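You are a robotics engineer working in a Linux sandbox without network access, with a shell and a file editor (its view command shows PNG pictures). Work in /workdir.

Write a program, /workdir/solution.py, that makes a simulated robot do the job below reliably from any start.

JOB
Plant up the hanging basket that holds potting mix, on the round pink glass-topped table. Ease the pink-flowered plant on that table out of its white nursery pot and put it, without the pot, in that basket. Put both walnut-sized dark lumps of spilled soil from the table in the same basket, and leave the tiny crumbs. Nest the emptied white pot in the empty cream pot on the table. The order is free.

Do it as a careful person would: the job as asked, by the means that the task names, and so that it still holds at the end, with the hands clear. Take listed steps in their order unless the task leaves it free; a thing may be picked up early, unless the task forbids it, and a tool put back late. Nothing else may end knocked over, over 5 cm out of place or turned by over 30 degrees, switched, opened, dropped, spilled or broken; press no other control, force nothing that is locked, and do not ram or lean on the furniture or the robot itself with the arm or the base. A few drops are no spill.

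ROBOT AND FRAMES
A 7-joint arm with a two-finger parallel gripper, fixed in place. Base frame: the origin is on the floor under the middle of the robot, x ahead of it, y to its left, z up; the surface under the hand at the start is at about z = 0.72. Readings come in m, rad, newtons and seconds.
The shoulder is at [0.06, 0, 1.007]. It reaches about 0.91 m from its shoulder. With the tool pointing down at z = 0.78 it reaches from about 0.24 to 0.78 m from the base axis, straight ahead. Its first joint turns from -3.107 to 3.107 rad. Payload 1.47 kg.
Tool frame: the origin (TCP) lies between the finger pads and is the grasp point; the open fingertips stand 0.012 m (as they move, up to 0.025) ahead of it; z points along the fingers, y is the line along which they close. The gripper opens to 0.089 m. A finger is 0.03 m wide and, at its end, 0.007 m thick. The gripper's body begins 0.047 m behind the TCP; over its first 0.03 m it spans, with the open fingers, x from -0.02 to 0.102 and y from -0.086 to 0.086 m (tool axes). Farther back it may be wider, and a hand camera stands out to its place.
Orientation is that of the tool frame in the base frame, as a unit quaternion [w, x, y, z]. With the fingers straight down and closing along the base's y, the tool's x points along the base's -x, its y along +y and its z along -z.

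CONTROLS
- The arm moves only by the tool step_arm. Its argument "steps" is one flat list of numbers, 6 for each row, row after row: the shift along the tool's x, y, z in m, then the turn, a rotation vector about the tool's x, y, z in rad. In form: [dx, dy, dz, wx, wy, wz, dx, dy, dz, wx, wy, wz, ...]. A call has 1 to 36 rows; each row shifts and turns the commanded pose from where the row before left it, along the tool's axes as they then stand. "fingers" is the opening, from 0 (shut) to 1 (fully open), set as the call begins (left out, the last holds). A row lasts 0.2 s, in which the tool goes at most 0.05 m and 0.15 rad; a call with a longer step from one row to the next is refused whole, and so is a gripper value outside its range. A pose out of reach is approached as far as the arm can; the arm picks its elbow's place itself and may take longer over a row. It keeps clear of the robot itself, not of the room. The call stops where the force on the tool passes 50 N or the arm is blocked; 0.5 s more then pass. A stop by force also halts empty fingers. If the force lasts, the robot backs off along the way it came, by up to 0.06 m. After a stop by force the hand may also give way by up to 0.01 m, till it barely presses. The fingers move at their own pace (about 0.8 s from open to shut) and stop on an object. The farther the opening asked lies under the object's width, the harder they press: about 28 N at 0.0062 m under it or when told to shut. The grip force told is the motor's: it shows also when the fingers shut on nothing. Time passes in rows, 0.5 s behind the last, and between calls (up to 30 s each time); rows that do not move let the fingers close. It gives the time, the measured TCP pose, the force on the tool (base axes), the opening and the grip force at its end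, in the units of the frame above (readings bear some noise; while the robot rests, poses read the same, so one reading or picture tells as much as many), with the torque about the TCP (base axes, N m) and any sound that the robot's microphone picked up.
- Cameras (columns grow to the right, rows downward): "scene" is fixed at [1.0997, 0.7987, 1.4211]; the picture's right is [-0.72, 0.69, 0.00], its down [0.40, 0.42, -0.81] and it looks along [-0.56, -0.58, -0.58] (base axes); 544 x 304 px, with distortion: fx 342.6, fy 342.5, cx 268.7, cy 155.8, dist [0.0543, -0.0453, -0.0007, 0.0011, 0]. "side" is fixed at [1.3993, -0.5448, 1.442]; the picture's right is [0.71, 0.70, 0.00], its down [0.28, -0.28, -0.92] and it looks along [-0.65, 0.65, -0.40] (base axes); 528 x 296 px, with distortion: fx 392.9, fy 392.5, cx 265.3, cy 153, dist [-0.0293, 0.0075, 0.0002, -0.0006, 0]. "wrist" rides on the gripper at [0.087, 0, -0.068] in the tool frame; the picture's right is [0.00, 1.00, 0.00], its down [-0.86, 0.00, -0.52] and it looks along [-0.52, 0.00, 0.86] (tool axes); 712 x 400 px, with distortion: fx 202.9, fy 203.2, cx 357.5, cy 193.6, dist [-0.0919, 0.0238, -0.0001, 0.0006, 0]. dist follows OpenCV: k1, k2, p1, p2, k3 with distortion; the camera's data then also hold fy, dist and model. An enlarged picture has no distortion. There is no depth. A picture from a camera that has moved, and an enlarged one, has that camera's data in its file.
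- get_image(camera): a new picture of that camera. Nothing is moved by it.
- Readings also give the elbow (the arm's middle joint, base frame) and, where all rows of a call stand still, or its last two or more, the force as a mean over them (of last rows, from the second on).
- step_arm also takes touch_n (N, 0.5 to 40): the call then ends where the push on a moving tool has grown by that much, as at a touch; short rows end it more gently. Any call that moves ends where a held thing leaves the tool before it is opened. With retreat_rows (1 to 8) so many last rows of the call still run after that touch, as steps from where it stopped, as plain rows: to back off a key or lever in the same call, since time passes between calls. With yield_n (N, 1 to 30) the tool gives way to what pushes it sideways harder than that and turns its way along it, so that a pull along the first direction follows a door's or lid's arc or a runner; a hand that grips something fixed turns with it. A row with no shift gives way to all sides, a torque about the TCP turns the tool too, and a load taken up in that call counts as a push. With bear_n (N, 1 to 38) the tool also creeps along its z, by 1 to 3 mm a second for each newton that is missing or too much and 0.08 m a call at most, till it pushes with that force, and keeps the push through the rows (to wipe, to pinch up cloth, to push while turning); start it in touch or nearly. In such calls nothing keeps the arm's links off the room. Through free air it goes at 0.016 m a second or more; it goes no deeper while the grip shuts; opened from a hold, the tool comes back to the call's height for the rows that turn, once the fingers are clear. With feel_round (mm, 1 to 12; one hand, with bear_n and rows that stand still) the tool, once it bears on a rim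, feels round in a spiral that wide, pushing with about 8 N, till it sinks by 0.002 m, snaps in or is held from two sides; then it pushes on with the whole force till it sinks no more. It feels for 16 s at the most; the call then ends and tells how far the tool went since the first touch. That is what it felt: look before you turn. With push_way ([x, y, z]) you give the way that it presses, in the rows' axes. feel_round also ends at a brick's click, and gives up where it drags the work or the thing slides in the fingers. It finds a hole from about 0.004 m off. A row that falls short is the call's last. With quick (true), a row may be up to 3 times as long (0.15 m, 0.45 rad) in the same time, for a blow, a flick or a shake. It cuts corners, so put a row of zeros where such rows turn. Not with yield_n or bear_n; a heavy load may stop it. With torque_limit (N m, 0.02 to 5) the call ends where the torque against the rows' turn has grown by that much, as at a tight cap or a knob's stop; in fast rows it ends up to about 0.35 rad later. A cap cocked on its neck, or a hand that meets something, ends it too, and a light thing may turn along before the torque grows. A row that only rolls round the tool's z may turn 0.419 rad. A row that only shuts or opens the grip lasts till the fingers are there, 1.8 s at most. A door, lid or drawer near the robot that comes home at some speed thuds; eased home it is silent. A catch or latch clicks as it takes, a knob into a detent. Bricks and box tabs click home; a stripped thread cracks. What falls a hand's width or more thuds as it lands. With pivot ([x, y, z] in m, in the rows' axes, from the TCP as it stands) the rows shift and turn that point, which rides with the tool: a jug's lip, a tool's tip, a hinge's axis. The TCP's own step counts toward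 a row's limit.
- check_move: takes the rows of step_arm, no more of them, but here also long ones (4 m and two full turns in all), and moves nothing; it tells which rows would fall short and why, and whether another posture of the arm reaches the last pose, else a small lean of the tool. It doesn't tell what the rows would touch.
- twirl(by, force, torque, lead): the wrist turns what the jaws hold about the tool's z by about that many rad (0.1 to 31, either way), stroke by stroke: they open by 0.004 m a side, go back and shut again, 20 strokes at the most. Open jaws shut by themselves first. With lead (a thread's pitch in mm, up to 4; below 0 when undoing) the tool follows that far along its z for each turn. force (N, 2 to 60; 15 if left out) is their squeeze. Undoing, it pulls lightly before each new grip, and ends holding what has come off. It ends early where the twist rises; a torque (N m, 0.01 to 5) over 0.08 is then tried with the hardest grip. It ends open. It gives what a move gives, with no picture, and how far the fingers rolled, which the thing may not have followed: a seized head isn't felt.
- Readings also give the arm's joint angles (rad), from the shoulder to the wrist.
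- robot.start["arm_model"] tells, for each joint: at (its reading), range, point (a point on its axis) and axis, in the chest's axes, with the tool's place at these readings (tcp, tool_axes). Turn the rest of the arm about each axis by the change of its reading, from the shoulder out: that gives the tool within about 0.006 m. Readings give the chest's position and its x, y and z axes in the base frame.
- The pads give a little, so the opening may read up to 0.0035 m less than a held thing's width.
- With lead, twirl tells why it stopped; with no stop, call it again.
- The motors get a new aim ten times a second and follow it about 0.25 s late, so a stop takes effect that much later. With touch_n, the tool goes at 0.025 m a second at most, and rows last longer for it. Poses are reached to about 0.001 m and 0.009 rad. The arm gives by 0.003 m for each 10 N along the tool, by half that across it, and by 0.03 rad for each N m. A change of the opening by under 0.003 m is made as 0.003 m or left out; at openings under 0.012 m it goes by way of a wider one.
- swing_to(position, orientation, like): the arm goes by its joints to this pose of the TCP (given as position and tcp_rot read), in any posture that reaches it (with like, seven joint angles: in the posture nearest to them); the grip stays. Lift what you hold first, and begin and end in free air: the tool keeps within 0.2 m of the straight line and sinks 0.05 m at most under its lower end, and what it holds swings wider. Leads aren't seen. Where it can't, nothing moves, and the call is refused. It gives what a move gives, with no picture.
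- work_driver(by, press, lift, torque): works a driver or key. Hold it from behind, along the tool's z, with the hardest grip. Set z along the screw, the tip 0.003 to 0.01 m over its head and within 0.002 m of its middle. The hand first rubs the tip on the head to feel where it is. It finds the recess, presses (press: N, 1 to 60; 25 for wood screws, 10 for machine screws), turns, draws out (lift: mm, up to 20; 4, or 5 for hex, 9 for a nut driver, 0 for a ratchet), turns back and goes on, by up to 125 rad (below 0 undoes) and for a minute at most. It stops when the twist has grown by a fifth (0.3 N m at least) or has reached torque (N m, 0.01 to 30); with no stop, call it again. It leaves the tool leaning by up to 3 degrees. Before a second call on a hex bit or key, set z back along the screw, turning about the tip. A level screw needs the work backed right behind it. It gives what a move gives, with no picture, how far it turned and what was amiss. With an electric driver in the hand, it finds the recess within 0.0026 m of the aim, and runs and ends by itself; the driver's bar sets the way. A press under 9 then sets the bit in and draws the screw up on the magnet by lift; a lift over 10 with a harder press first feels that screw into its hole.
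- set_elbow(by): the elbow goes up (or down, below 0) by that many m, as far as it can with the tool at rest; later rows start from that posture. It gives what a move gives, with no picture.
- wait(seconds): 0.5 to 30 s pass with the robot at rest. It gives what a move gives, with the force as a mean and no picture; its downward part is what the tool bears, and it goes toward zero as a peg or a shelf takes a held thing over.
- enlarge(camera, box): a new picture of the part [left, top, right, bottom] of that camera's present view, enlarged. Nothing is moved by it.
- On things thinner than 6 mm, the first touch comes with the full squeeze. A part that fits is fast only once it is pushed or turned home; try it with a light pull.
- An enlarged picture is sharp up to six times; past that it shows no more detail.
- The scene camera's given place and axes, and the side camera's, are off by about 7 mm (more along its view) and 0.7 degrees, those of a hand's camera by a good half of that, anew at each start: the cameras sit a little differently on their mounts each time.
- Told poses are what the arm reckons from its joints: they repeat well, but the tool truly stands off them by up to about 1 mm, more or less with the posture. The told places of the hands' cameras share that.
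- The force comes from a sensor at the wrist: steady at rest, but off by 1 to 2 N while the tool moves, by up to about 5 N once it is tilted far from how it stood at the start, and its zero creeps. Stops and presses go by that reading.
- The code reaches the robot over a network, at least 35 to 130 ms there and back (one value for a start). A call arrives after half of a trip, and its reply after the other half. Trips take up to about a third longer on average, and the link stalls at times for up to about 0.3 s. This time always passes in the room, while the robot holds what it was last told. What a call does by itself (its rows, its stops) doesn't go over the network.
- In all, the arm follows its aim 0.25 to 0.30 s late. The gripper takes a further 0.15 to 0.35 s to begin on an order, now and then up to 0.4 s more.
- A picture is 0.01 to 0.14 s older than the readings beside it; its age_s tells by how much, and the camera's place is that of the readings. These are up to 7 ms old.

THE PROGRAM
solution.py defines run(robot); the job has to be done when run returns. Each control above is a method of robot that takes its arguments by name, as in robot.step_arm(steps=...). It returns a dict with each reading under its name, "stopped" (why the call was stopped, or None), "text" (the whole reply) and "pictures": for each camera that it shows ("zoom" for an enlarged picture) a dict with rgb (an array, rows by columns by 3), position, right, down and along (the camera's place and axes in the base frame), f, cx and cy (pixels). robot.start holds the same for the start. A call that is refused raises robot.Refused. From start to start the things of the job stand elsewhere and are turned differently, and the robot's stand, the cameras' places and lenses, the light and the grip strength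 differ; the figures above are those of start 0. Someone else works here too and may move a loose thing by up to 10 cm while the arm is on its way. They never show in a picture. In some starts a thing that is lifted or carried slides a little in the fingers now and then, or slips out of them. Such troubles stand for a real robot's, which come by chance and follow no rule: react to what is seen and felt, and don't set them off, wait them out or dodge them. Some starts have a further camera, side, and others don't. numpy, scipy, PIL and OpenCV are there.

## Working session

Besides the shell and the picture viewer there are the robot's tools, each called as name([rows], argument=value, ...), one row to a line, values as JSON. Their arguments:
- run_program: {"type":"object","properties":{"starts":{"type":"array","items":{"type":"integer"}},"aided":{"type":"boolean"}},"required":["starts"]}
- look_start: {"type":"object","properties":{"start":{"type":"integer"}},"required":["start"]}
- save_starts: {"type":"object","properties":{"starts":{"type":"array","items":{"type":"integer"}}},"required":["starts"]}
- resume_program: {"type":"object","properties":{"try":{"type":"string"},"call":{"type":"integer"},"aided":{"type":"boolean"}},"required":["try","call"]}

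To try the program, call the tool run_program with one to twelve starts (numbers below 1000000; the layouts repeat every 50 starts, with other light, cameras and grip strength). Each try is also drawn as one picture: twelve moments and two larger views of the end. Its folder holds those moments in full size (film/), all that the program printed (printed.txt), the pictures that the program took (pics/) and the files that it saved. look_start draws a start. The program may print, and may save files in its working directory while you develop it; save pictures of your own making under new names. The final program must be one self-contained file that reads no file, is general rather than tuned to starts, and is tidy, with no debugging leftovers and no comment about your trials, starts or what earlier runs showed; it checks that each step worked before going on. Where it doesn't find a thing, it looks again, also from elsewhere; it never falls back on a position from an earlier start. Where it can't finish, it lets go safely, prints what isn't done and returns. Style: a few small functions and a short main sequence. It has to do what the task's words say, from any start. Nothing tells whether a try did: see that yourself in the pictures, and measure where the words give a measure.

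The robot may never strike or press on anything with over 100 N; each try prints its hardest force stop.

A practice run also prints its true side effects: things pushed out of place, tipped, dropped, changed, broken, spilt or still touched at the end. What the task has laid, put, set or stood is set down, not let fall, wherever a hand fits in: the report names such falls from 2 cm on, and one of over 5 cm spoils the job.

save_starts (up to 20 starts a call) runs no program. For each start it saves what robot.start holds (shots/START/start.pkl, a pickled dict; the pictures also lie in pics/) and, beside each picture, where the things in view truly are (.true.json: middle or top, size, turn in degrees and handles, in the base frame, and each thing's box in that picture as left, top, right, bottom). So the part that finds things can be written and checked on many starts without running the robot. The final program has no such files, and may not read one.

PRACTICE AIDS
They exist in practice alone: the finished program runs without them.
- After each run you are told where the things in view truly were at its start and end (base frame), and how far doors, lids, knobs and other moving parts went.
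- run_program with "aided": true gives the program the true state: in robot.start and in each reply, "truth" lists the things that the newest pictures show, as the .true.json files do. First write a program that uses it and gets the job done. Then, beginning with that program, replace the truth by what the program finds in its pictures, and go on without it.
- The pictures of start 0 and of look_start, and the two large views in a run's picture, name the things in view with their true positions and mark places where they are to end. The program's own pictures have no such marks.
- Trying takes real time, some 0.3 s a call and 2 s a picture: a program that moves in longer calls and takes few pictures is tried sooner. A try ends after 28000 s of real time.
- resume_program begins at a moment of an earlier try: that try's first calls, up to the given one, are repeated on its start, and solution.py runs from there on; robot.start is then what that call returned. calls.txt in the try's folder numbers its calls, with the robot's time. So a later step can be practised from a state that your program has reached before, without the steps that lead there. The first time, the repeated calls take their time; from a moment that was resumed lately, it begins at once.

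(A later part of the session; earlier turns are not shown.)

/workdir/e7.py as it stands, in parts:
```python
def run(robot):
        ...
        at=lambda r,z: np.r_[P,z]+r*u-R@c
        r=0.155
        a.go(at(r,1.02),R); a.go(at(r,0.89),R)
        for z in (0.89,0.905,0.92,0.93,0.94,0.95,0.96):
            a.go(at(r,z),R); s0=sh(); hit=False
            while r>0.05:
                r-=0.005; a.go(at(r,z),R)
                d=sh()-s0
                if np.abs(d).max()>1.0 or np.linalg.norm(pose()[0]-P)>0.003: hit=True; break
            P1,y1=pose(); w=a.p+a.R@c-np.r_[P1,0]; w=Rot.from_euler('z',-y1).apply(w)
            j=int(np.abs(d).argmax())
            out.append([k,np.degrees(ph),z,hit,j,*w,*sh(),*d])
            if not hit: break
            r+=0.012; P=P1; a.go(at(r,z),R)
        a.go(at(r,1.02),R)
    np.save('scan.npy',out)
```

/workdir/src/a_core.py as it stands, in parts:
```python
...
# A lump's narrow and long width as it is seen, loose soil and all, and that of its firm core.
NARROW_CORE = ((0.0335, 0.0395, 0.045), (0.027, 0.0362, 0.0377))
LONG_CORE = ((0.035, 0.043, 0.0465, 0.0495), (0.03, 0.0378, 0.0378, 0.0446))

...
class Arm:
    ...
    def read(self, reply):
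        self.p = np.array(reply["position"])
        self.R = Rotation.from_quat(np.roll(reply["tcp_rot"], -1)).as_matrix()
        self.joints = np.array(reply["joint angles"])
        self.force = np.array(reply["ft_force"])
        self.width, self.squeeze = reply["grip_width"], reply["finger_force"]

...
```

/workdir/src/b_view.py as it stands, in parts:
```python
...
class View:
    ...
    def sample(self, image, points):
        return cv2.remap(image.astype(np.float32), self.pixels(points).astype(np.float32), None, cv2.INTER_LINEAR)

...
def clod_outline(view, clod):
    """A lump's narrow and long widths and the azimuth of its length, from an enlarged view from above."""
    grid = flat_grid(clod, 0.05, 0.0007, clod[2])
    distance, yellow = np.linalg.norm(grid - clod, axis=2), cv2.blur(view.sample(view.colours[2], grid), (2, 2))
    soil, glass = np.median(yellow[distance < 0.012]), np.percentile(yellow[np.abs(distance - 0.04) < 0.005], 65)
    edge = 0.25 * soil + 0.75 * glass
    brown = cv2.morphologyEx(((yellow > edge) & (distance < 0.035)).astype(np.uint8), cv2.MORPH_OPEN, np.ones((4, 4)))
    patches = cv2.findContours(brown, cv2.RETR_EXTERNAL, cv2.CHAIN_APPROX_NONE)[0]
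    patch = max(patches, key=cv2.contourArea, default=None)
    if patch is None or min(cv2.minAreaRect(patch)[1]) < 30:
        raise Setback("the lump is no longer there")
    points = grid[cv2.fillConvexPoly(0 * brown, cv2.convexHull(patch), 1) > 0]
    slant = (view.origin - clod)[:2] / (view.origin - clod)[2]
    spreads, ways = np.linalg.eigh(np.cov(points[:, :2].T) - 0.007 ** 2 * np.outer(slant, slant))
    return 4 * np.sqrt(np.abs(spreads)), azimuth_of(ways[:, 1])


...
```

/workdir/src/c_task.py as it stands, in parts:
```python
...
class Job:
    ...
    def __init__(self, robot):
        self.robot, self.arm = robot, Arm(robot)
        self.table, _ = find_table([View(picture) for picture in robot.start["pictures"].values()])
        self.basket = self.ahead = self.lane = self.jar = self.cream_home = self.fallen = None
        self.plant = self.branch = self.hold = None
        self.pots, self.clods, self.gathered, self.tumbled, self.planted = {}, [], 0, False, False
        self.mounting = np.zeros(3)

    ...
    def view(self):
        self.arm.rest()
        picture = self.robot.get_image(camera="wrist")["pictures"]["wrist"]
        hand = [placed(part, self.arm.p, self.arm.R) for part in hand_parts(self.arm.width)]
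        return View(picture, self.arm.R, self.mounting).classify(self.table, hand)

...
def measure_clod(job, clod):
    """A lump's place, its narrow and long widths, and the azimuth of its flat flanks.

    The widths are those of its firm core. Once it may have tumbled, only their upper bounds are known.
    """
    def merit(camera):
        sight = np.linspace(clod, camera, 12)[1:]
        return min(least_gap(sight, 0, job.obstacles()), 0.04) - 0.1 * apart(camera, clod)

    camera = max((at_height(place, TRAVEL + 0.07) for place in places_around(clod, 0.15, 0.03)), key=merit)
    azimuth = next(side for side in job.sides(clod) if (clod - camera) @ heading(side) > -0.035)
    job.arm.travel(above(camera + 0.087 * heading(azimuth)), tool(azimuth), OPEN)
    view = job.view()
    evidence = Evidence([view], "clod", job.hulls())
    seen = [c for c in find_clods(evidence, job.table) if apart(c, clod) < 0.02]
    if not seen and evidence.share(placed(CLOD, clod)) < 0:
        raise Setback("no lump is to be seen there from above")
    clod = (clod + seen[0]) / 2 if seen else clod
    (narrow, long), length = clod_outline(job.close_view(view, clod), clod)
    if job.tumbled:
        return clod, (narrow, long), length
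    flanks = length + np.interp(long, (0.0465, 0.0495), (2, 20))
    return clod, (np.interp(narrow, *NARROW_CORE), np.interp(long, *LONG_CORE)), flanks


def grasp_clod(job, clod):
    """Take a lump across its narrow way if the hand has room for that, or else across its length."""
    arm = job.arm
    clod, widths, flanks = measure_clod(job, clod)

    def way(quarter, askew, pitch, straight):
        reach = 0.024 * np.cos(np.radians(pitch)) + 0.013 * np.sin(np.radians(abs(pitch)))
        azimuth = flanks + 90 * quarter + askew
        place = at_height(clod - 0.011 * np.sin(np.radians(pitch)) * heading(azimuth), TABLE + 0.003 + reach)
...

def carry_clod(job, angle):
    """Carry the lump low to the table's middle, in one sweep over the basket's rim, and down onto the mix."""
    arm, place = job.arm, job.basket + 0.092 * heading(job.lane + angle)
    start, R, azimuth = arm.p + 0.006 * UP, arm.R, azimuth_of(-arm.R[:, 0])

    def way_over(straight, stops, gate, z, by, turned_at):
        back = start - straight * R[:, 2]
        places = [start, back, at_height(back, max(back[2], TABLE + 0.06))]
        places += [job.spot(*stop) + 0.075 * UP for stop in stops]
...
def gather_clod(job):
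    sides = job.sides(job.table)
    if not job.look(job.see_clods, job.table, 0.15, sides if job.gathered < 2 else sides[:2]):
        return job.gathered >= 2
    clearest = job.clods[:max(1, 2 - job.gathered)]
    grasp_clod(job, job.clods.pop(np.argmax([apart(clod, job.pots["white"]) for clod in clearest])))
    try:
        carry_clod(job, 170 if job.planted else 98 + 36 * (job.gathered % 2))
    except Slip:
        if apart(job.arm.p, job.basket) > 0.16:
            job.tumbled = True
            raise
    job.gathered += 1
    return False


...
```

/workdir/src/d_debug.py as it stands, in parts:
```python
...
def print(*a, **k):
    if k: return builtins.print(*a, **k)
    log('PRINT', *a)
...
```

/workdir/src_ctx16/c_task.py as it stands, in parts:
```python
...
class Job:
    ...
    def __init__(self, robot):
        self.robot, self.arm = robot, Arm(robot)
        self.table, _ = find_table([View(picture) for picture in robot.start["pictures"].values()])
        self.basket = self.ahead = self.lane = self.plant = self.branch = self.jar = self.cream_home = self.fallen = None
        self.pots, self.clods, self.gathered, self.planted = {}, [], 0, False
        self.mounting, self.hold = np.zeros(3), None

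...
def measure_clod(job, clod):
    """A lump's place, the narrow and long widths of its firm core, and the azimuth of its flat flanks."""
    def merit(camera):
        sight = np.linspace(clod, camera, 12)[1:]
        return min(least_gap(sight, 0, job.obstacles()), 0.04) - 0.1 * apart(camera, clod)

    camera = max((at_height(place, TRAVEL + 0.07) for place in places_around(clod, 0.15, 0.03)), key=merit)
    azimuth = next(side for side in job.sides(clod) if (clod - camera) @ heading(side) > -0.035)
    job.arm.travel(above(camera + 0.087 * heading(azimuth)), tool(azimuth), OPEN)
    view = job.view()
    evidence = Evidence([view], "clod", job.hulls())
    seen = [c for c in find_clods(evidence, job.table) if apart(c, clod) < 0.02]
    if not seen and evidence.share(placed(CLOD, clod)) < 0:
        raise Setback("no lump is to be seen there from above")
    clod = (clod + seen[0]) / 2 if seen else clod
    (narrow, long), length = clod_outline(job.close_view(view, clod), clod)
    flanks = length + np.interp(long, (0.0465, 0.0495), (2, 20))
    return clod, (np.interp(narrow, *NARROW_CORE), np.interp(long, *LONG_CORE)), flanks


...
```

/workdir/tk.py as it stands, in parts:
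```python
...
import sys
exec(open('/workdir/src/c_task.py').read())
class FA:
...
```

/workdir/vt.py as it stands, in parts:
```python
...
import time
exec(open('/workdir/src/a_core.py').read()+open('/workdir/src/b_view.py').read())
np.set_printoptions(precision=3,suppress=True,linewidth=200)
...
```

run_program(starts=[98,104,95,97,100,103], aided=true)

```text
start 98: the program ran to its end; ended at 375 s after 231 calls; force stops 0; side effects: spare pot tipped; spare pot was pushed out of place; picture: runs/134_start98/film.png
truly, at the start (base frame, m): pink calibrachoa plant middle [0.413, 0.229, 0.776], turned -45.0 degrees; planted hanging basket middle [0.679, 0.45, 0.798], turned -35.0 degrees; soil clod middle [0.6, 0.069, 0.736], turned -61.0 degrees; soil clod middle [0.526, 0.127, 0.732], turned 30.0 degrees; pink calibrachoa nursery pot middle [0.413, 0.229, 0.781], turned -165.0 degrees; spare nursery pot middle [0.707, 0.128, 0.781], turned -45.0 degrees; pink calibrachoa shoots middle [0.419, 0.167, 0.896], turned to 0.1 degrees (shut 0.0, open -50.0); pink calibrachoa shoots middle [0.473, 0.225, 0.904], turned to 0.1 degrees (shut 0.0, open -50.0); pink calibrachoa shoots middle [0.343, 0.237, 0.874], turned to 0.2 degrees (shut 0.0, open -50.0); pink calibrachoa shoots middle [0.411, 0.292, 0.901], turned to 0.2 degrees (shut 0.0, open -50.0); plant label middle [0.417, 0.444, 0.89], turned 51.0 degrees; plant food jar lid middle [0.395, 0.464, 0.88], turned -39.0 degrees
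truly, at the end (base frame, m): pink calibrachoa plant middle [0.406, 0.241, 0.776], turned -50.0 degrees; planted hanging basket middle [0.679, 0.45, 0.798], turned -35.0 degrees; soil clod middle [0.503, 0.037, 0.736], turned -54.0 degrees; soil clod middle [0.732, 0.262, 0.732], turned -40.0 degrees; pink calibrachoa nursery pot middle [0.406, 0.241, 0.781], turned -169.0 degrees; spare nursery pot middle [0.69, 0.109, 0.766], turned 87.0 degrees; pink calibrachoa shoots middle [0.465, 0.233, 0.904], turned to -0.4 degrees (shut 0.0, open -50.0); pink calibrachoa shoots middle [0.407, 0.179, 0.896], turned to 0.1 degrees (shut 0.0, open -50.0); pink calibrachoa shoots middle [0.409, 0.304, 0.901], turned to 0.2 degrees (shut 0.0, open -50.0); pink calibrachoa shoots middle [0.336, 0.255, 0.874], turned to 0.2 degrees (shut 0.0, open -50.0); plant label middle [0.417, 0.444, 0.89], turned 51.0 degrees; plant food jar lid middle [0.395, 0.464, 0.88], turned -39.0 degrees
truly, parts that move: pink calibrachoa shoots turns from 0 (shut) to -50 (open) degrees: 0.1 at the start, 0.1 to 0.1 on the way, 0.1 at the end; pink calibrachoa shoots turns from 0 (shut) to -50 (open) degrees: 0.1 at the start, 0.1 to 0.1 on the way, 0.1 at the end; pink calibrachoa shoots turns from 0 (shut) to -50 (open) degrees: 0.2 at the start, 0.2 to 0.2 on the way, 0.2 at the end; pink calibrachoa shoots turns from 0 (shut) to -50 (open) degrees: 0.2 at the start, 0.2 to 0.2 on the way, 0.2 at the end; pink calibrachoa shoots turns from 0 (shut) to -50 (open) degrees: 0.2 at the start, -0.4 to 0.2 on the way, -0.4 at the end; pink calibrachoa shoots turns from 0 (shut) to -50 (open) degrees: 0.1 at the start, 0.1 to 0.1 on the way, 0.1 at the end; pink calibrachoa shoots turns from 0 (shut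) to -50 (open) degrees: 0.2 at the start, 0.2 to 0.2 on the way, 0.2 at the end; pink calibrachoa shoots turns from 0 (shut) to -50 (open) degrees: 0.2 at the start, 0.2 to 0.2 on the way, 0.2 at the end

start 104: the program ran to its end; ended at 503 s after 286 calls; force stops 3, the hardest at 75 N; side effects: soil clod broken; picture: runs/134_start104/film.png
truly, at the start (base frame, m): planted hanging basket middle [0.643, 0.485, 0.798], turned -35.0 degrees; soil clod middle [0.585, 0.087, 0.736], turned 53.0 degrees; soil clod middle [0.489, 0.204, 0.732], turned -53.0 degrees; pink calibrachoa nursery pot middle [0.378, 0.264, 0.781], turned -165.0 degrees; spare nursery pot middle [0.672, 0.163, 0.781], turned -45.0 degrees; pink calibrachoa shoots middle [0.376, 0.327, 0.901], turned to 0.2 degrees (shut 0.0, open -50.0); pink calibrachoa shoots middle [0.307, 0.273, 0.874], turned to 0.2 degrees (shut 0.0, open -50.0); pink calibrachoa shoots middle [0.383, 0.202, 0.896], turned to 0.1 degrees (shut 0.0, open -50.0); pink calibrachoa shoots middle [0.438, 0.26, 0.904], turned to 0.1 degrees (shut 0.0, open -50.0); plant label middle [0.382, 0.48, 0.89], turned 51.0 degrees; plant food jar lid middle [0.36, 0.499, 0.88], turned -39.0 degrees; plant food jar middle [0.36, 0.499, 0.803], turned -39.0 degrees
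truly, at the end (base frame, m): pink calibrachoa plant middle [0.368, 0.252, 0.776], turned -68.0 degrees; planted hanging basket middle [0.643, 0.485, 0.798], turned -35.0 degrees; soil clod middle [0.566, 0.51, 0.8], turned 171.0 degrees; soil clod middle [0.572, 0.11, 0.732], turned 80.0 degrees; pink calibrachoa nursery pot middle [0.37, 0.254, 0.781], turned 177.0 degrees; spare nursery pot middle [0.681, 0.162, 0.781], turned -47.0 degrees; pink calibrachoa shoots middle [0.422, 0.225, 0.904], turned to -0.3 degrees (shut 0.0, open -50.0); pink calibrachoa shoots middle [0.349, 0.193, 0.895], turned to 0.4 degrees (shut 0.0, open -50.0); pink calibrachoa shoots middle [0.392, 0.311, 0.901], turned to 0.4 degrees (shut 0.0, open -50.0); pink calibrachoa shoots middle [0.307, 0.288, 0.873], turned to 0.5 degrees (shut 0.0, open -50.0); plant label middle [0.382, 0.48, 0.89], turned 51.0 degrees; plant food jar lid middle [0.36, 0.499, 0.88], turned -39.0 degrees
truly, parts that move: pink calibrachoa shoots turns from 0 (shut) to -50 (open) degrees: 0.2 at the start, 0.2 to 0.2 on the way, 0.2 at the end; pink calibrachoa shoots turns from 0 (shut) to -50 (open) degrees: 0.2 at the start, 0.2 to 0.2 on the way, 0.2 at the end; pink calibrachoa shoots turns from 0 (shut) to -50 (open) degrees: 0.1 at the start, 0.1 to 0.1 on the way, 0.1 at the end; pink calibrachoa shoots turns from 0 (shut) to -50 (open) degrees: 0.1 at the start, 0.1 to 0.1 on the way, 0.1 at the end; pink calibrachoa shoots turns from 0 (shut) to -50 (open) degrees: 0.2 at the start, -0.3 to 0.2 on the way, -0.3 at the end; pink calibrachoa shoots turns from 0 (shut) to -50 (open) degrees: 0.4 at the start, 0.4 to 0.4 on the way, 0.4 at the end; pink calibrachoa shoots turns from 0 (shut) to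 -50 (open) degrees: 0.4 at the start, 0.4 to 0.4 on the way, 0.4 at the end; pink calibrachoa shoots turns from 0 (shut) to -50 (open) degrees: 0.5 at the start, 0.5 to 0.5 on the way, 0.5 at the end

start 95: the program ran to its end; ended at 356 s after 216 calls; force stops 2, the hardest at 55 N; side effects: none; picture: runs/134_start95/film.png
truly, at the start (base frame, m): pink calibrachoa plant middle [0.413, 0.229, 0.776], turned -45.0 degrees; planted hanging basket middle [0.679, 0.45, 0.798], turned -35.0 degrees; soil clod middle [0.567, 0.08, 0.736], turned 101.0 degrees; soil clod middle [0.52, 0.158, 0.732], turned -108.0 degrees; pink calibrachoa nursery pot middle [0.413, 0.229, 0.781], turned -165.0 degrees; spare nursery pot middle [0.707, 0.128, 0.781], turned -45.0 degrees; pink calibrachoa shoots middle [0.419, 0.167, 0.896], turned to 0.1 degrees (shut 0.0, open -50.0); pink calibrachoa shoots middle [0.473, 0.225, 0.904], turned to 0.1 degrees (shut 0.0, open -50.0); pink calibrachoa shoots middle [0.343, 0.237, 0.874], turned to 0.2 degrees (shut 0.0, open -50.0); pink calibrachoa shoots middle [0.411, 0.292, 0.901], turned to 0.2 degrees (shut 0.0, open -50.0)
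truly, at the end (base frame, m): pink calibrachoa plant middle [0.415, 0.215, 0.776], turned -49.0 degrees; planted hanging basket middle [0.679, 0.45, 0.798], turned -35.0 degrees; soil clod middle [0.663, 0.219, 0.732], turned -10.0 degrees; soil clod middle [0.603, 0.436, 0.814], turned -151.0 degrees; pink calibrachoa nursery pot middle [0.415, 0.216, 0.781], turned -167.0 degrees; spare nursery pot middle [0.713, 0.124, 0.781], turned -42.0 degrees; plant label middle [0.417, 0.444, 0.89], turned 51.0 degrees; plant food jar lid middle [0.395, 0.464, 0.88], turned -39.0 degrees; basket hanger cord middle [0.498, 0.462, 0.723]; pink calibrachoa shoots middle [0.417, 0.278, 0.901], turned to 0.2 degrees (shut 0.0, open -50.0); plant food jar middle [0.395, 0.464, 0.803], turned -39.0 degrees; pink calibrachoa shoots middle [0.475, 0.207, 0.903], turned to 0.7 degrees (shut 0.0, open -50.0); pink calibrachoa shoots middle [0.345, 0.228, 0.873], turned to 0.5 degrees (shut 0.0, open -50.0); pink calibrachoa shoots middle [0.416, 0.152, 0.894], turned to 1.5 degrees (shut 0.0, open -50.0)
truly, parts that move: pink calibrachoa shoots turns from 0 (shut) to -50 (open) degrees: 0.1 at the start, 0.1 to 0.1 on the way, 0.1 at the end; pink calibrachoa shoots turns from 0 (shut) to -50 (open) degrees: 0.1 at the start, 0.1 to 0.1 on the way, 0.1 at the end; pink calibrachoa shoots turns from 0 (shut) to -50 (open) degrees: 0.2 at the start, 0.2 to 0.2 on the way, 0.2 at the end; pink calibrachoa shoots turns from 0 (shut) to -50 (open) degrees: 0.2 at the start, 0.2 to 0.2 on the way, 0.2 at the end; pink calibrachoa shoots turns from 0 (shut) to -50 (open) degrees: 0.3 at the start, 0.3 to 0.3 on the way, 0.3 at the end; pink calibrachoa shoots turns from 0 (shut) to -50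 (open) degrees: 1.5 at the start, 1.5 to 1.5 on the way, 1.5 at the end; pink calibrachoa shoots turns from 0 (shut) to -50 (open) degrees: 0.3 at the start, 0.3 to 0.3 on the way, 0.3 at the end; pink calibrachoa shoots turns from 0 (shut) to -50 (open) degrees: 0.3 at the start, 0.3 to 0.3 on the way, 0.3 at the end

start 97: the program ran to its end; ended at 278 s after 185 calls; force stops 1, the hardest at 50 N; side effects: soil clod broken; picture: runs/134_start97/film.png
truly, at the start (base frame, m): pink calibrachoa plant middle [0.378, 0.193, 0.776], turned -45.0 degrees; planted hanging basket middle [0.644, 0.414, 0.798], turned -35.0 degrees; soil clod middle [0.585, 0.027, 0.736], turned 132.0 degrees; soil clod middle [0.451, 0.101, 0.732], turned -123.0 degrees; pink calibrachoa nursery pot middle [0.378, 0.193, 0.781], turned -165.0 degrees; spare nursery pot middle [0.672, 0.092, 0.781], turned -45.0 degrees; plant label middle [0.382, 0.409, 0.89], turned 51.0 degrees; pink calibrachoa shoots middle [0.376, 0.256, 0.901], turned to 0.2 degrees (shut 0.0, open -50.0); plant food jar lid middle [0.36, 0.428, 0.88], turned -39.0 degrees; pink calibrachoa shoots middle [0.438, 0.189, 0.904], turned to 0.1 degrees (shut 0.0, open -50.0); pink calibrachoa shoots middle [0.307, 0.202, 0.874], turned to 0.2 degrees (shut 0.0, open -50.0); pink calibrachoa shoots middle [0.384, 0.132, 0.896], turned to 0.1 degrees (shut 0.0, open -50.0); plant food jar middle [0.36, 0.428, 0.803], turned -39.0 degrees; basket hanger cord middle [0.463, 0.427, 0.723]; soil crumb middle [0.304, 0.34, 0.724], turned -45.0 degrees; soil crumb middle [0.346, 0.255, 0.725], turned -45.0 degrees
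truly, at the end (base frame, m): pink calibrachoa plant middle [0.367, 0.241, 0.776], turned -29.0 degrees; planted hanging basket middle [0.644, 0.414, 0.798], turned -35.0 degrees; soil clod middle [0.611, 0.181, 0.732], turned -67.0 degrees; soil clod middle [0.566, 0.211, 0.732], turned 61.0 degrees; pink calibrachoa nursery pot middle [0.37, 0.24, 0.781], turned -150.0 degrees; spare nursery pot middle [0.675, 0.092, 0.781], turned -46.0 degrees; pink calibrachoa shoots middle [0.39, 0.184, 0.895], turned to 0.4 degrees (shut 0.0, open -50.0); pink calibrachoa shoots middle [0.426, 0.254, 0.904], turned to 0.2 degrees (shut 0.0, open -50.0); pink calibrachoa shoots middle [0.348, 0.302, 0.901], turned to 0.3 degrees (shut 0.0, open -50.0); pink calibrachoa shoots middle [0.297, 0.23, 0.874], turned to 0.3 degrees (shut 0.0, open -50.0); plant label middle [0.382, 0.409, 0.89], turned 51.0 degrees; plant food jar lid middle [0.36, 0.428, 0.88], turned -39.0 degrees
truly, parts that move: pink calibrachoa shoots turns from 0 (shut) to -50 (open) degrees: 0.2 at the start, 0.2 to 0.2 on the way, 0.2 at the end; pink calibrachoa shoots turns from 0 (shut) to -50 (open) degrees: 0.1 at the start, 0.1 to 0.1 on the way, 0.1 at the end; pink calibrachoa shoots turns from 0 (shut) to -50 (open) degrees: 0.2 at the start, 0.2 to 0.2 on the way, 0.2 at the end; pink calibrachoa shoots turns from 0 (shut) to -50 (open) degrees: 0.1 at the start, 0.1 to 0.1 on the way, 0.1 at the end; pink calibrachoa shoots turns from 0 (shut) to -50 (open) degrees: 0.1 at the start, -0 to 0.1 on the way, -0 at the end; pink calibrachoa shoots turns from 0 (shut) to -50 (open) degrees: -0.3 at the start, -0.3 to -0.3 on the way, -0.3 at the end; pink calibrachoa shoots turns from 0 (shut) to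 -50 (open) degrees: 0.2 at the start, 0.2 to 0.2 on the way, 0.2 at the end; pink calibrachoa shoots turns from 0 (shut) to -50 (open) degrees: 0.2 at the start, 0.2 to 0.2 on the way, 0.2 at the end

start 100: the program ran to its end; ended at 341 s after 209 calls; force stops 1, the hardest at 51 N; side effects: soil clod broken; picture: runs/134_start100/film.png
truly, at the start (base frame, m): pink calibrachoa plant middle [0.413, 0.158, 0.776], turned -45.0 degrees; planted hanging basket middle [0.679, 0.379, 0.798], turned -35.0 degrees; soil clod middle [0.441, -0.01, 0.736], turned 29.0 degrees; soil clod middle [0.57, 0.038, 0.732], turned -29.0 degrees; pink calibrachoa nursery pot middle [0.413, 0.158, 0.781], turned -165.0 degrees; spare nursery pot middle [0.707, 0.057, 0.781], turned -45.0 degrees; pink calibrachoa shoots middle [0.419, 0.096, 0.896], turned to 0.1 degrees (shut 0.0, open -50.0); pink calibrachoa shoots middle [0.473, 0.154, 0.904], turned to 0.1 degrees (shut 0.0, open -50.0); pink calibrachoa shoots middle [0.343, 0.167, 0.874], turned to 0.2 degrees (shut 0.0, open -50.0); pink calibrachoa shoots middle [0.412, 0.221, 0.901], turned to 0.2 degrees (shut 0.0, open -50.0); plant label middle [0.417, 0.374, 0.89], turned 51.0 degrees; plant food jar lid middle [0.395, 0.393, 0.88], turned -39.0 degrees
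truly, at the end (base frame, m): pink calibrachoa plant middle [0.413, 0.158, 0.776], turned -45.0 degrees; planted hanging basket middle [0.679, 0.379, 0.798], turned -35.0 degrees; soil clod middle [0.599, 0.415, 0.802], turned -6.0 degrees; soil clod middle [0.658, 0.202, 0.732], turned -64.0 degrees; pink calibrachoa nursery pot middle [0.413, 0.158, 0.781], turned -165.0 degrees; spare nursery pot middle [0.717, 0.063, 0.781], turned -48.0 degrees; pink calibrachoa shoots middle [0.473, 0.154, 0.904], turned to 0.1 degrees (shut 0.0, open -50.0); pink calibrachoa shoots middle [0.419, 0.096, 0.896], turned to 0.1 degrees (shut 0.0, open -50.0); pink calibrachoa shoots middle [0.412, 0.221, 0.901], turned to 0.2 degrees (shut 0.0, open -50.0); pink calibrachoa shoots middle [0.343, 0.167, 0.874], turned to 0.2 degrees (shut 0.0, open -50.0); plant label middle [0.417, 0.374, 0.89], turned 51.0 degrees; plant food jar lid middle [0.395, 0.393, 0.88], turned -39.0 degrees
truly, parts that move: pink calibrachoa shoots turns from 0 (shut) to -50 (open) degrees: 0.1 at the start, 0.1 to 0.1 on the way, 0.1 at the end; pink calibrachoa shoots turns from 0 (shut) to -50 (open) degrees: 0.1 at the start, 0.1 to 0.1 on the way, 0.1 at the end; pink calibrachoa shoots turns from 0 (shut) to -50 (open) degrees: 0.2 at the start, 0.2 to 0.2 on the way, 0.2 at the end; pink calibrachoa shoots turns from 0 (shut) to -50 (open) degrees: 0.2 at the start, 0.2 to 0.2 on the way, 0.2 at the end

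start 103: the program ran to its end; ended at 383 s after 230 calls; force stops 1, the hardest at 62 N; side effects: none; picture: runs/134_start103/film.png
truly, at the start (base frame, m): pink calibrachoa plant middle [0.342, 0.228, 0.776], turned -45.0 degrees; planted hanging basket middle [0.608, 0.45, 0.798], turned -35.0 degrees; soil clod middle [0.515, 0.15, 0.736], turned 126.0 degrees; soil clod middle [0.469, 0.071, 0.732], turned 162.0 degrees; pink calibrachoa nursery pot middle [0.342, 0.229, 0.781], turned -165.0 degrees; spare nursery pot middle [0.636, 0.128, 0.781], turned -45.0 degrees; pink calibrachoa shoots middle [0.341, 0.292, 0.901], turned to 0.2 degrees (shut 0.0, open -50.0); pink calibrachoa shoots middle [0.403, 0.225, 0.904], turned to 0.1 degrees (shut 0.0, open -50.0); pink calibrachoa shoots middle [0.348, 0.167, 0.896], turned to 0.1 degrees (shut 0.0, open -50.0); pink calibrachoa shoots middle [0.272, 0.237, 0.874], turned to 0.2 degrees (shut 0.0, open -50.0); plant label middle [0.346, 0.444, 0.89], turned 51.0 degrees; plant food jar lid middle [0.324, 0.464, 0.88], turned -39.0 degrees; plant food jar middle [0.324, 0.464, 0.803], turned -39.0 degrees
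truly, at the end (base frame, m): pink calibrachoa plant middle [0.34, 0.228, 0.776], turned -49.0 degrees; planted hanging basket middle [0.608, 0.45, 0.798], turned -35.0 degrees; soil clod middle [0.579, 0.247, 0.736], turned -81.0 degrees; soil clod middle [0.469, 0.31, 0.732], turned 50.0 degrees; pink calibrachoa nursery pot middle [0.342, 0.229, 0.781], turned -165.0 degrees; spare nursery pot middle [0.64, 0.122, 0.781], turned -42.0 degrees; pink calibrachoa shoots middle [0.4, 0.219, 0.904], turned to 0.3 degrees (shut 0.0, open -50.0); pink calibrachoa shoots middle [0.341, 0.165, 0.895], turned to 1.2 degrees (shut 0.0, open -50.0); pink calibrachoa shoots middle [0.343, 0.291, 0.901], turned to 0.2 degrees (shut 0.0, open -50.0); pink calibrachoa shoots middle [0.271, 0.242, 0.874], turned to 0.3 degrees (shut 0.0, open -50.0); plant label middle [0.346, 0.444, 0.89], turned 51.0 degrees; plant food jar lid middle [0.324, 0.464, 0.88], turned -39.0 degrees
truly, parts that move: pink calibrachoa shoots turns from 0 (shut) to -50 (open) degrees: 0.2 at the start, 0.2 to 0.2 on the way, 0.2 at the end; pink calibrachoa shoots turns from 0 (shut) to -50 (open) degrees: 0.1 at the start, 0.1 to 0.1 on the way, 0.1 at the end; pink calibrachoa shoots turns from 0 (shut) to -50 (open) degrees: 0.1 at the start, 0.1 to 0.1 on the way, 0.1 at the end; pink calibrachoa shoots turns from 0 (shut) to -50 (open) degrees: 0.2 at the start, 0.2 to 0.2 on the way, 0.2 at the end; pink calibrachoa shoots turns from 0 (shut) to -50 (open) degrees: 0.3 at the start, 0.3 to 0.3 on the way, 0.3 at the end; pink calibrachoa shoots turns from 0 (shut) to -50 (open) degrees: 1.2 at the start, 1.2 to 1.2 on the way, 1.2 at the end; pink calibrachoa shoots turns from 0 (shut) to -50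 (open) degrees: 0.2 at the start, 0.2 to 0.2 on the way, 0.2 at the end; pink calibrachoa shoots turns from 0 (shut) to -50 (open) degrees: 0.3 at the start, 0.3 to 0.3 on the way, 0.3 at the end
```

```bash
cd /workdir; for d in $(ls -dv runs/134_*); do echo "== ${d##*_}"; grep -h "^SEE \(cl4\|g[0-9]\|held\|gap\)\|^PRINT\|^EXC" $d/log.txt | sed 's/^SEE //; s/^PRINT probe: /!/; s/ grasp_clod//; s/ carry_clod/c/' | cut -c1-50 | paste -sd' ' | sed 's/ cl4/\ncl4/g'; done
```

```text
== start95
cl49 47x53 a0 g34.2:36.5/10 held 36.5/8
cl49 43x52 a-5 t142 !there is no room for the hand
cl49 43x51 a-2 t142 !there is no room for the hand
cl49 42x51 a-3 t142 !there is no room for the hand
cl49 43x51 a-2 t142 !there is no room for the hand
cl41 40x46 a12 g33.0:36.5/10 !stopped in row 6: the force on the tool passed it
cl41 36x45 a0 t145 g32.1:33.6/3 g28.9:32.3/11 held 32.0/11
cl41 41x45 a15 g33.7:36.5/8 held 36.5/9
cl41 41x45 a7 gap -5 g37.2:39.0/3 g34.0:37.1/10 !stopped in row 10: the force on the tool passed i
cl41 36x43 a5 t145 g32.4:32.6/2 g29.2:31.7/9
== start97
cl49 47x53 a0 gap 4 g34.2:37.2/10 held 37.2/9
cl49 46x54 a-1 gap -7 g38.5:38.7/0L g34.5:36.0/5 !stopped in row 5: the force on the tool passed it
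cl49 41x50 a-6 t141 !there is no room for the hand
cl49 41x49 a-7 t141 !there is no room for the hand
cl49 42x50 a-7 t141 !there is no room for the hand
cl41 40x46 a17 g32.9:36.5/10 held 36.0/9
cl41 40x46 a10 gap -3 g38.1:39.3/2 g34.9:37.5/8 held 37.2/7
cl41 39x44 a11 !there is no room for the hand
cl41 40x44 a9 !there is no room for the hand
cl41 39x44 a9 !there is no room for the hand
== start98
cl49 46x53 a-4 g34.2:36.7/6 held 36.7/6
cl49 49x64 a26 !there is no room for the hand
cl49 47x57 a17 gap -8 g35.3:36.7/4 held 36.7/4
cl49 42x51 a6 t147 g34.7:36.7/4 held 37.2/4
cl49 46x53 a-0 g38.3:38.7/1 g35.1:38.0/7 !it slipped out of the fingers
cl41 41x44 a-0 gap 2 g33.1:34.5/3 g29.9:33.5/8 held 33.5/8
cl41 39x45 a14 gap -2 g37.5:39.3/3 g34.3:38.0/8 held 38.0/7
cl41 40x43 a-20 gap -7 g32.0:35.2/8 held 34.8/7
cl41 39x42 a-1 t145 !there is no room for the hand
cl41 38x42 a3 t145 !there is no room for the hand
== start100
cl49 46x52 a-11 !the lump is no longer there
cl49 47x53 a8 g36.0:38.8/6 held 38.8/7
cl49 47x53 a-5 gap 1 g43.5:43.2/15 g40.3:48.8/2L g37.1:40.0/7 held 40.0/7
cl49 40x49 a7 t142 g45.3:46.0/2 g42.1:44.8/6 held 44.8/6
cl49 45x60 a3 t43 gap 2 g33.9:36.8/6 gap -2c
cl41 41x45 a6 gap 5 g34.3:38.4/10 !stopped in row 11: the force on the tool passed i
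cl41 41x45 a9 !there is no room for the hand
cl41 41x44 a10 !there is no room for the hand
cl41 41x44 a11 !there is no room for the hand
cl41 41x45 a11 !there is no room for the hand
== start103
cl49 48x54 a1 !the lump is no longer there
cl49 48x54 a0 gap 2 g36.6:38.9/7 held 38.9/7
cl49 44x49 a1 t142 g36.0:37.2/2 g32.8:36.1/9 held 35.6/8
cl49 49x54 a-6 gap -7 !something is under the fingers
cl49 49x55 a-5 gap -7 !something is under the fingers
cl41 42x46 a7 g33.4:36.4/9 !it slipped out of the fingers
cl41 41x46 a8 gap -8 g38.7:40.0/2 g35.5:38.9/8 held 38.4/9
cl41 42x46 a11 g38.1:38.4/1 g34.1:37.2/7 !stopped in row 14: the force on the tool passed i
cl41 42x46 a5 !there is no room for the hand
cl41 41x46 a5 !there is no room for the hand
== start104
cl49 47x53 a-2 g34.2:37.2/11 !stopped in row 12: the force on the tool passed i
cl49 47x53 a2 gap -4 g39.1:39.6/2 g35.9:37.2/4 !it slipped out of the fingers
cl49 35x52 a-5 t92 g31.6:31.6/0L g27.6:28.8/2 g24.4:28.0/9 !stopped in row 7: the force on the tool passed it
cl49 36x53 a-6 t122 gap 0 g29.0:29.5/4 g25.8:28.8/8 held 28.8/8
cl49 39x56 a1 t122 gap -7 g27.3:29.5/7 gap -8c
cl41 40x46 a7 g32.8:36.4/9 !stopped in row 13: the force on the tool passed i
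cl41 30x46 a5 t77 gap -5 g22.9:25.6/6 held 25.2/5
cl41 41x45 a13 g37.3:37.7/2 g34.1:36.4/8 !it slipped out of the fingers
cl41 41x45 a6 g37.4:37.9/1 g34.2:36.4/6 held 36.8/6
cl41 39x42 a-23 t158 g34.2:37.2/8 gap 4c !it slipped out of the fingers
```

```bash
cd /workdir && cat src/p7.py src/p8.py | cut -c1-260; ls -d runs/09[5-9]_* runs/10[01]_* | head -20; for d in runs/09[5-8]_*; do echo $d; grep -n "def probe" -A14 $d/solution.py | grep "step_arm\|for " | cut -c1-220 | head -5; done 2>/dev/null | head -40
```

```text
def probe(robot):
    arm = Arm(robot); rng = np.random.default_rng(3); asked = 34.0; out = []
    def S(r): arm.read(r); return '%s%.1f/%.0f' % ('L' if r['stopped'] else '', arm.width * 1000, arm.squeeze)
    for k in range(60):
        W0 = rng.uniform(55, 89); arm.grip(W0 / 1000)
        arm.go(at_height(arm.p, robot.start['position'][2]))
        t0 = robot.last['time_s']; r = robot.step_arm(steps=[0.0003 * (-1) ** k, 0, 0, 0, 0, 0], fingers=asked / 1000 / OPEN)
        a = S(r); b = S(robot.wait(seconds=0.5)); c = S(robot.wait(seconds=0.5))
        log('SEQ W%.0f a%.1f t%.2f' % (W0, asked, r['time_s'] - t0), a, b, c)
        if arm.squeeze < 4.5: asked -= 1.0
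def probe(robot):
    r0 = robot.robot; rng = np.random.default_rng(5); W = 38.0
    def S(r): return '%s%.1f/%.0f' % ('L' if r['stopped'] else '', r['grip_width'] * 1000, r['finger_force'])
    out = []
    for k in range(90):
        under = rng.uniform(3.0, 4.6); gap = under + (rng.choice([1.5, 3, 5]) if k < 60 else rng.choice([3, 12])); asked = W - under
        r0.step_arm(steps=[0.0] * 6, fingers=(asked + gap) / 89.0)
        a = r0.step_arm(steps=[0.0] * 6, fingers=asked / 89.0); c = r0.wait(seconds=0.5); F = c['finger_force']; new = c['grip_width'] * 1000 + F / 5
        pulse = bool(a['stopped']) or new < W - 1.0 or a['finger_force'] > F + 4
        log('SEQ %d W%.1f u%.1f g%.1f' % (k, W, under, gap - under), S(a), S(c), 'PULSE' * pulse)
        if F > 1.3: W = new if pulse else 0.7 * W + 0.3 * new
        else: W -= 4.5
        if W < 21: break
runs/095_start15
runs/096_start15
runs/097_start0
runs/097_start13
runs/097_start14
runs/097_start21
runs/097_start3
runs/097_start4
runs/098_start15
runs/099_start21
runs/100_start16
runs/101_start14
runs/101_start18
runs/095_start15
1129-        t0 = r0.step_arm(steps=[0.0] * 6, fingers=min(1, (asked + gap) / 89.0))['time_s']; sg[0] *= -1
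1130-        R = [r0.step_arm(steps=[0.0005 * sg[0] * mode] + [0.0] * 5, fingers=asked / 89.0)] + [r0.wait(seconds=0.5) for _ in range(4)]
1132-    for k in range(60):
runs/096_start15
1129-        t0 = r0.step_arm(steps=[0.0] * 6, fingers=min(1, (asked + gap) / 89.0))['time_s']; sg[0] *= -1
1130-        R = [r0.step_arm(steps=[0.0005 * sg[0] * mode] + [0.0] * 5, fingers=asked / 89.0)]
1131-        if film: out.append([r0.enlarge(camera='wrist', box=[297, 212, 417, 282])['pictures']['zoom']['rgb'] for _ in range(18)])
1134-    for k in range(7):
runs/097_start0
1130-        r0.step_arm(steps=[0.0] * 6, fingers=min(0.75, (asked + gap) / 89.0))
1131-        a = r0.step_arm(steps=[0.0] * 6, fingers=asked / 89.0); b = r0.wait(seconds=0.5)
runs/097_start13
1130-        r0.step_arm(steps=[0.0] * 6, fingers=min(0.75, (asked + gap) / 89.0))
1131-        a = r0.step_arm(steps=[0.0] * 6, fingers=asked / 89.0); b = r0.wait(seconds=0.5)
runs/097_start14
1130-        r0.step_arm(steps=[0.0] * 6, fingers=min(0.75, (asked + gap) / 89.0))
1131-        a = r0.step_arm(steps=[0.0] * 6, fingers=asked / 89.0); b = r0.wait(seconds=0.5)
runs/097_start21
1130-        r0.step_arm(steps=[0.0] * 6, fingers=min(0.75, (asked + gap) / 89.0))
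1131-        a = r0.step_arm(steps=[0.0] * 6, fingers=asked / 89.0); b = r0.wait(seconds=0.5)
runs/097_start3
1130-        r0.step_arm(steps=[0.0] * 6, fingers=min(0.75, (asked + gap) / 89.0))
1131-        a = r0.step_arm(steps=[0.0] * 6, fingers=asked / 89.0); b = r0.wait(seconds=0.5)
runs/097_start4
1130-        r0.step_arm(steps=[0.0] * 6, fingers=min(0.75, (asked + gap) / 89.0))
1131-        a = r0.step_arm(steps=[0.0] * 6, fingers=asked / 89.0); b = r0.wait(seconds=0.5)
runs/098_start15
1129-    for k in range(90):
1131-        r0.step_arm(steps=[0.0] * 6, fingers=(asked + gap) / 89.0)
1132-        a = r0.step_arm(steps=[0.0] * 6, fingers=asked / 89.0); c = r0.wait(seconds=0.5); F = c['finger_force']; new = c['grip_width'] * 1000 + F / 5
```

```bash
cd /workdir && for k in "100 g43.5" "97 g38.5" "104 g31.6"; do set -- $k; grep -B3 -A3 "SEE $2" runs/134_start$1/log.txt | cut -c1-140; n=$(grep -B1 "SEE $2" runs/134_start$1/log.txt | head -1 | cut -d' ' -f1); grep -A3 "^ *$((n-2))\b" runs/134_start$1/calls.txt | cut -c1-160; echo; done
```

```text
87 (593 -5 749) F0,0,-0 w62.0/0 j -0.0 0.0 0.1 
88 (593 -5 749) F0,0,-0 w54.8/0 j -0.0 0.0 0.1 
89 (593 -5 749) F-0,0,1 w43.2/15 j -0.0 0.0 0.1 
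SEE g43.5:43.2/15
90 (593 -5 749) F0,0,-0 w48.8/2 j -0.0 0.0 0.1 in row 1: the held thing left the to
SEE g40.3:48.8/2L
91 (593 -5 749) F0,0,-0 w40.0/7 j -0.0 0.0 0.1 
87 154.5 s step_arm
88 155.6 s step_arm
89 156.8 s step_arm
90 158.1 s step_arm

70 (598 132 748) F0,0,-0 w54.0/0 j 0.4 -0.2 0.5  sh[15]
71 (598 132 748) F0,0,-0 w42.8/0 j 0.4 -0.2 0.5  sh[15]
72 (598 131 748) F0,0,0 w38.7/0 j 0.4 -0.2 0.5 in row 1: the held thing left the to sh[14]
SEE g38.5:38.7/0L
73 (598 131 748) F-0,0,0 w36.0/5 j 0.4 -0.2 0.5  sh[14]
SEE g34.5:36.0/5
74 (598 131 754) F0,0,-0 w36.0/5 j 0.4 -0.2 0.5  cl49(605 136 742 t0 y17)
70 115.7 s step_arm
71 117.0 s step_arm
72 119.1 s step_arm
73 119.9 s step_arm

99 (571 131 750) F-0,0,-1 w62.0/0 j -0.1 0.1 0.8  stops so far=1, the hardest at 55 N
100 (571 131 750) F-0,0,-1 w42.8/0 j -0.1 0.1 0.8  stops so far=1, the hardest at 55 N
101 (571 131 750) F-0,0,-1 w31.6/0 j -0.1 0.1 0.8 in row 1: the held thing left the to stops so far=1, the hardest at 55 N
SEE g31.6:31.6/0L
102 (571 131 750) F-0,0,-1 w28.8/2 j -0.1 0.1 0.8  stops so far=1, the hardest at 55 N
SEE g27.6:28.8/2
103 (571 131 750) F-0,0,-1 w28.0/10 j -0.1 0.1 0.8  stops so far=1, the hardest at 55 N
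99 162.7 s step_arm
100 164.1 s step_arm
101 166.5 s step_arm
102 167.3 s step_arm
```

```bash
cd /workdir && python3 - <<'E'
p='src/c_task.py'; s=open(p).read()
s=s.replace('''        self.pots, self.clods, self.gathered, self.tumbled, self.planted = {}, [], 0, False, False
''','''        self.pots, self.clods, self.gathered, self.planted = {}, [], 0, False
''')
s=s.replace('''    """A lump's place, its narrow and long widths, and the azimuth of its flat flanks.

    The widths are those of its firm core. Once it may have tumbled, only their upper bounds are known.
    """
''','''    """A lump's place, the narrow and long widths of its firm core, and the azimuth of its flat flanks."""
''')
s=s.replace('''    if job.tumbled:
        return clod, (narrow, long), length
    flanks = length + np.interp(long, (0.0465, 0.0495), (2, 20))
''','''    flanks = length + np.interp(narrow, (0.0435, 0.0455), (1, 20))
''')
s=s.replace('''            job.tumbled = True
''','')
open(p,'w').write(s)
p='src/a_core.py'; s=open(p).read()
s=s.replace("NARROW_CORE = ((0.0335, 0.0395, 0.045), (0.027, 0.0362, 0.0377))","NARROW_CORE = ((0.028, 0.0405, 0.045), (0.024, 0.0364, 0.0377))")
s=s.replace("LONG_CORE = ((0.035, 0.043, 0.0465, 0.0495), (0.03, 0.0378, 0.0378, 0.0446))","LONG_CORE = ((0.035, 0.042, 0.0465, 0.0485), (0.0305, 0.0375, 0.038, 0.045))")
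open(p,'w').write(s)
p='src/b_view.py'; s=open(p).read()
old=s[s.index("    distance, yellow = np.linalg.norm(grid - clod"):s.index("    patches = cv2.findContours")]
new='''    distance = np.linalg.norm(grid - clod, axis=2)
    bright, yellow = (cv2.blur(view.sample(view.colours[k], grid), (2, 2)) for k in (0, 2))
    soil, dull = distance < 0.012, bright < np.median(bright[distance < 0.012]) + 0.5
    edge = 0.25 * np.median(yellow[soil]) + 0.75 * np.percentile(yellow[dull & (np.abs(distance - 0.04) < 0.005)], 65)
    brown = cv2.morphologyEx(np.uint8((yellow > edge) & dull & (distance < 0.035)), cv2.MORPH_OPEN, np.ones((4, 4)))
'''
s=s.replace(old,new)
open(p,'w').write(s)
E
cat > tz2.py <<'E'
import pickle,glob,sys,numpy as np
def load(d):
    g={}; exec(open(d+'/a_core.py').read()+open(d+'/b_view.py').read(),g); return g
N,O=load('src'),load('src_ctx16')
rows=[]
for f in sorted(glob.glob('runs/1[23][0-9]_*/zoom*.pkl')):
    d=pickle.load(open(f,'rb')); t=d['truth']
    if t['size'][0]==0: continue
    r=[]
    for g in (O,N):
        try:
            e,a=g['clod_outline'](g['View'](d['zoom']),d['clod']); r+=[*(e*1000),g['wrapped'](2*(a-t['yaw']))/2]
        except Exception as x: r+=[np.nan]*3
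    rows.append((f,t['size'][0],t['tilt'],r))
for sz in (0.041,0.049):
    A=np.array([r for f,s,t,r in rows if s==sz and t<9]); print(sz,len(A),'mean',np.nanmean(A,0).round(1),'sd',np.nanstd(A,0).round(1),'min',np.nanmin(A,0).round(1),'max',np.nanmax(A,0).round(1),np.isnan(A).sum(0))
for f,s,t,r in rows:
    if t>=9 or np.abs(np.array(r[:2])-r[3:5]).max()>2: print(f[5:-4],s,t,np.round(r).astype(int) if not np.isnan(r).any() else np.round(r))
E
python3 tz2.py
```

```text
0.041 77 mean [40.7 45.   9.  40.7 45.   9.1] sd [0.7 0.7 4.6 0.7 0.7 4.7] min [ 38.7  43.3 -12.9  38.7  43.1 -14.4] max [42.  46.2 17.6 42.  46.2 17.6] [0 0 0 0 0 0]
0.049 76 mean [47.3 53.3  0.2 47.  52.7 -4.8] sd [1.4 2.4 9.6 1.2 0.8 6.8] min [ 44.9  51.2 -27.   44.8  50.9 -28.3] max [52.2 69.3 31.8 49.9 55.8 12.2] [0 0 0 0 0 0]
121_start62/zoom097 0.049 142 [43 49 -7 43 49 -7]
121_start62/zoom122 0.049 92 [35 52 -4 35 52 -4]
123_start72/zoom097 0.049 119 [39 53 -6 38 53 -7]
127_start81/zoom091 0.049 0 [49 58 22 49 53 -1]
133_start104/zoom067 0.049 150 [43 56  2 43 54  6]
133_start93/zoom119 0.049 147 [41 51  8 41 51  8]
133_start98/zoom067 0.049 142 [ 49  56  89  44  49 -19]
133_start99/zoom071 0.049 0 [46 57  3 47 53 -5]
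134_start100/zoom105 0.049 142 [39 49  7 39 49  7]
134_start100/zoom129 0.049 43 [45 60  5 45 59  2]
134_start103/zoom081 0.049 142 [43 50  1 43 49  1]
134_start104/zoom093 0.049 92 [35 52 -5 35 52 -4]
134_start104/zoom121 0.049 122 [36 53 -5 36 53 -5]
134_start104/zoom146 0.049 122 [38 58 -4 36 53 -6]
134_start104/zoom197 0.041 77 [31 46  4 30 46  5]
134_start104/zoom268 0.041 158 [ 38  41 -17  38  41 -15]
134_start95/zoom063 0.049 142 [42 51 -2 42 51 -2]
134_start95/zoom072 0.049 142 [42 51 -1 42 51 -1]
134_start95/zoom081 0.049 142 [42 51 -4 42 51 -4]
134_start95/zoom090 0.049 142 [42 51 -1 42 51 -1]
134_start95/zoom124 0.041 145 [36 45  1 36 44  3]
134_start95/zoom198 0.041 145 [36 43  6 36 43  6]
134_start97/zoom090 0.049 141 [41 50 -7 41 50 -7]
134_start97/zoom099 0.049 141 [41 49 -4 41 49 -4]
134_start97/zoom108 0.049 141 [41 50 -9 41 50 -9]
134_start98/zoom063 0.049 0 [52 69 25 46 56  8]
134_start98/zoom072 0.049 0 [49 63 23 46 56  7]
134_start98/zoom096 0.049 147 [42 52  7 42 51  8]
134_start98/zoom218 0.041 145 [39 42  0 39 42  0]
134_start98/zoom227 0.041 145 [38 42 -2 38 42 -2]
```

```bash
cd /workdir && python3 - <<'E'
p='src/b_view.py'; s=open(p).read()
s=s.replace('''    soil, dull = distance < 0.012, bright < np.median(bright[distance < 0.012]) + 0.5
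''','''    soil = distance < 0.012
    dull = cv2.morphologyEx(bright, cv2.MORPH_OPEN, np.ones((9, 9))) < np.median(bright[soil]) + 0.7
''')
open(p,'w').write(s)
s=open('tz2.py').read()
s=s.replace("print(sz,len(A),","print(sz,np.percentile(A[:,2],[2,10,50,90,98]).round(),np.percentile(A[:,5],[2,10,50,90,98]).round(),np.percentile(A[:,3],[0,2,10,50]).round(1),len(A),").replace("if t>=9 or np.abs","if np.abs").replace(">2:",">1.5:")
open('tz2.py','w').write(s)
E
python3 tz2.py
```

```text
0.041 [-1.  4. 10. 13. 17.] [-1.  4.  9. 13. 17.] [38.7 39.2 39.7 40.8] 77 mean [40.7 45.   9.  40.7 45.   9. ] sd [0.7 0.7 4.6 0.7 0.7 4.6] min [ 38.7  43.3 -12.9  38.7  43.3 -12.9] max [42.  46.2 17.6 42.  46.2 17.6] [0 0 0 0 0 0]
0.049 [-19.  -8.  -2.  14.  24.] [-19.  -8.  -2.  11.  25.] [44.9 45.2 45.8 46.9] 76 mean [47.3 53.3  0.2 47.2 53.1  0.1] sd [1.4 2.4 9.6 1.3 1.4 9.3] min [ 44.9  51.2 -27.   44.9  51.3 -27. ] max [52.2 69.3 31.8 50.3 60.1 29.7] [0 0 0 0 0 0]
133_start98/zoom067 0.049 142 [ 49  56  89  46  54 -62]
134_start104/zoom146 0.049 122 [38 58 -4 38 54  1]
134_start98/zoom063 0.049 0 [52 69 25 48 58 20]
134_start98/zoom072 0.049 0 [49 63 23 49 60 29]
```

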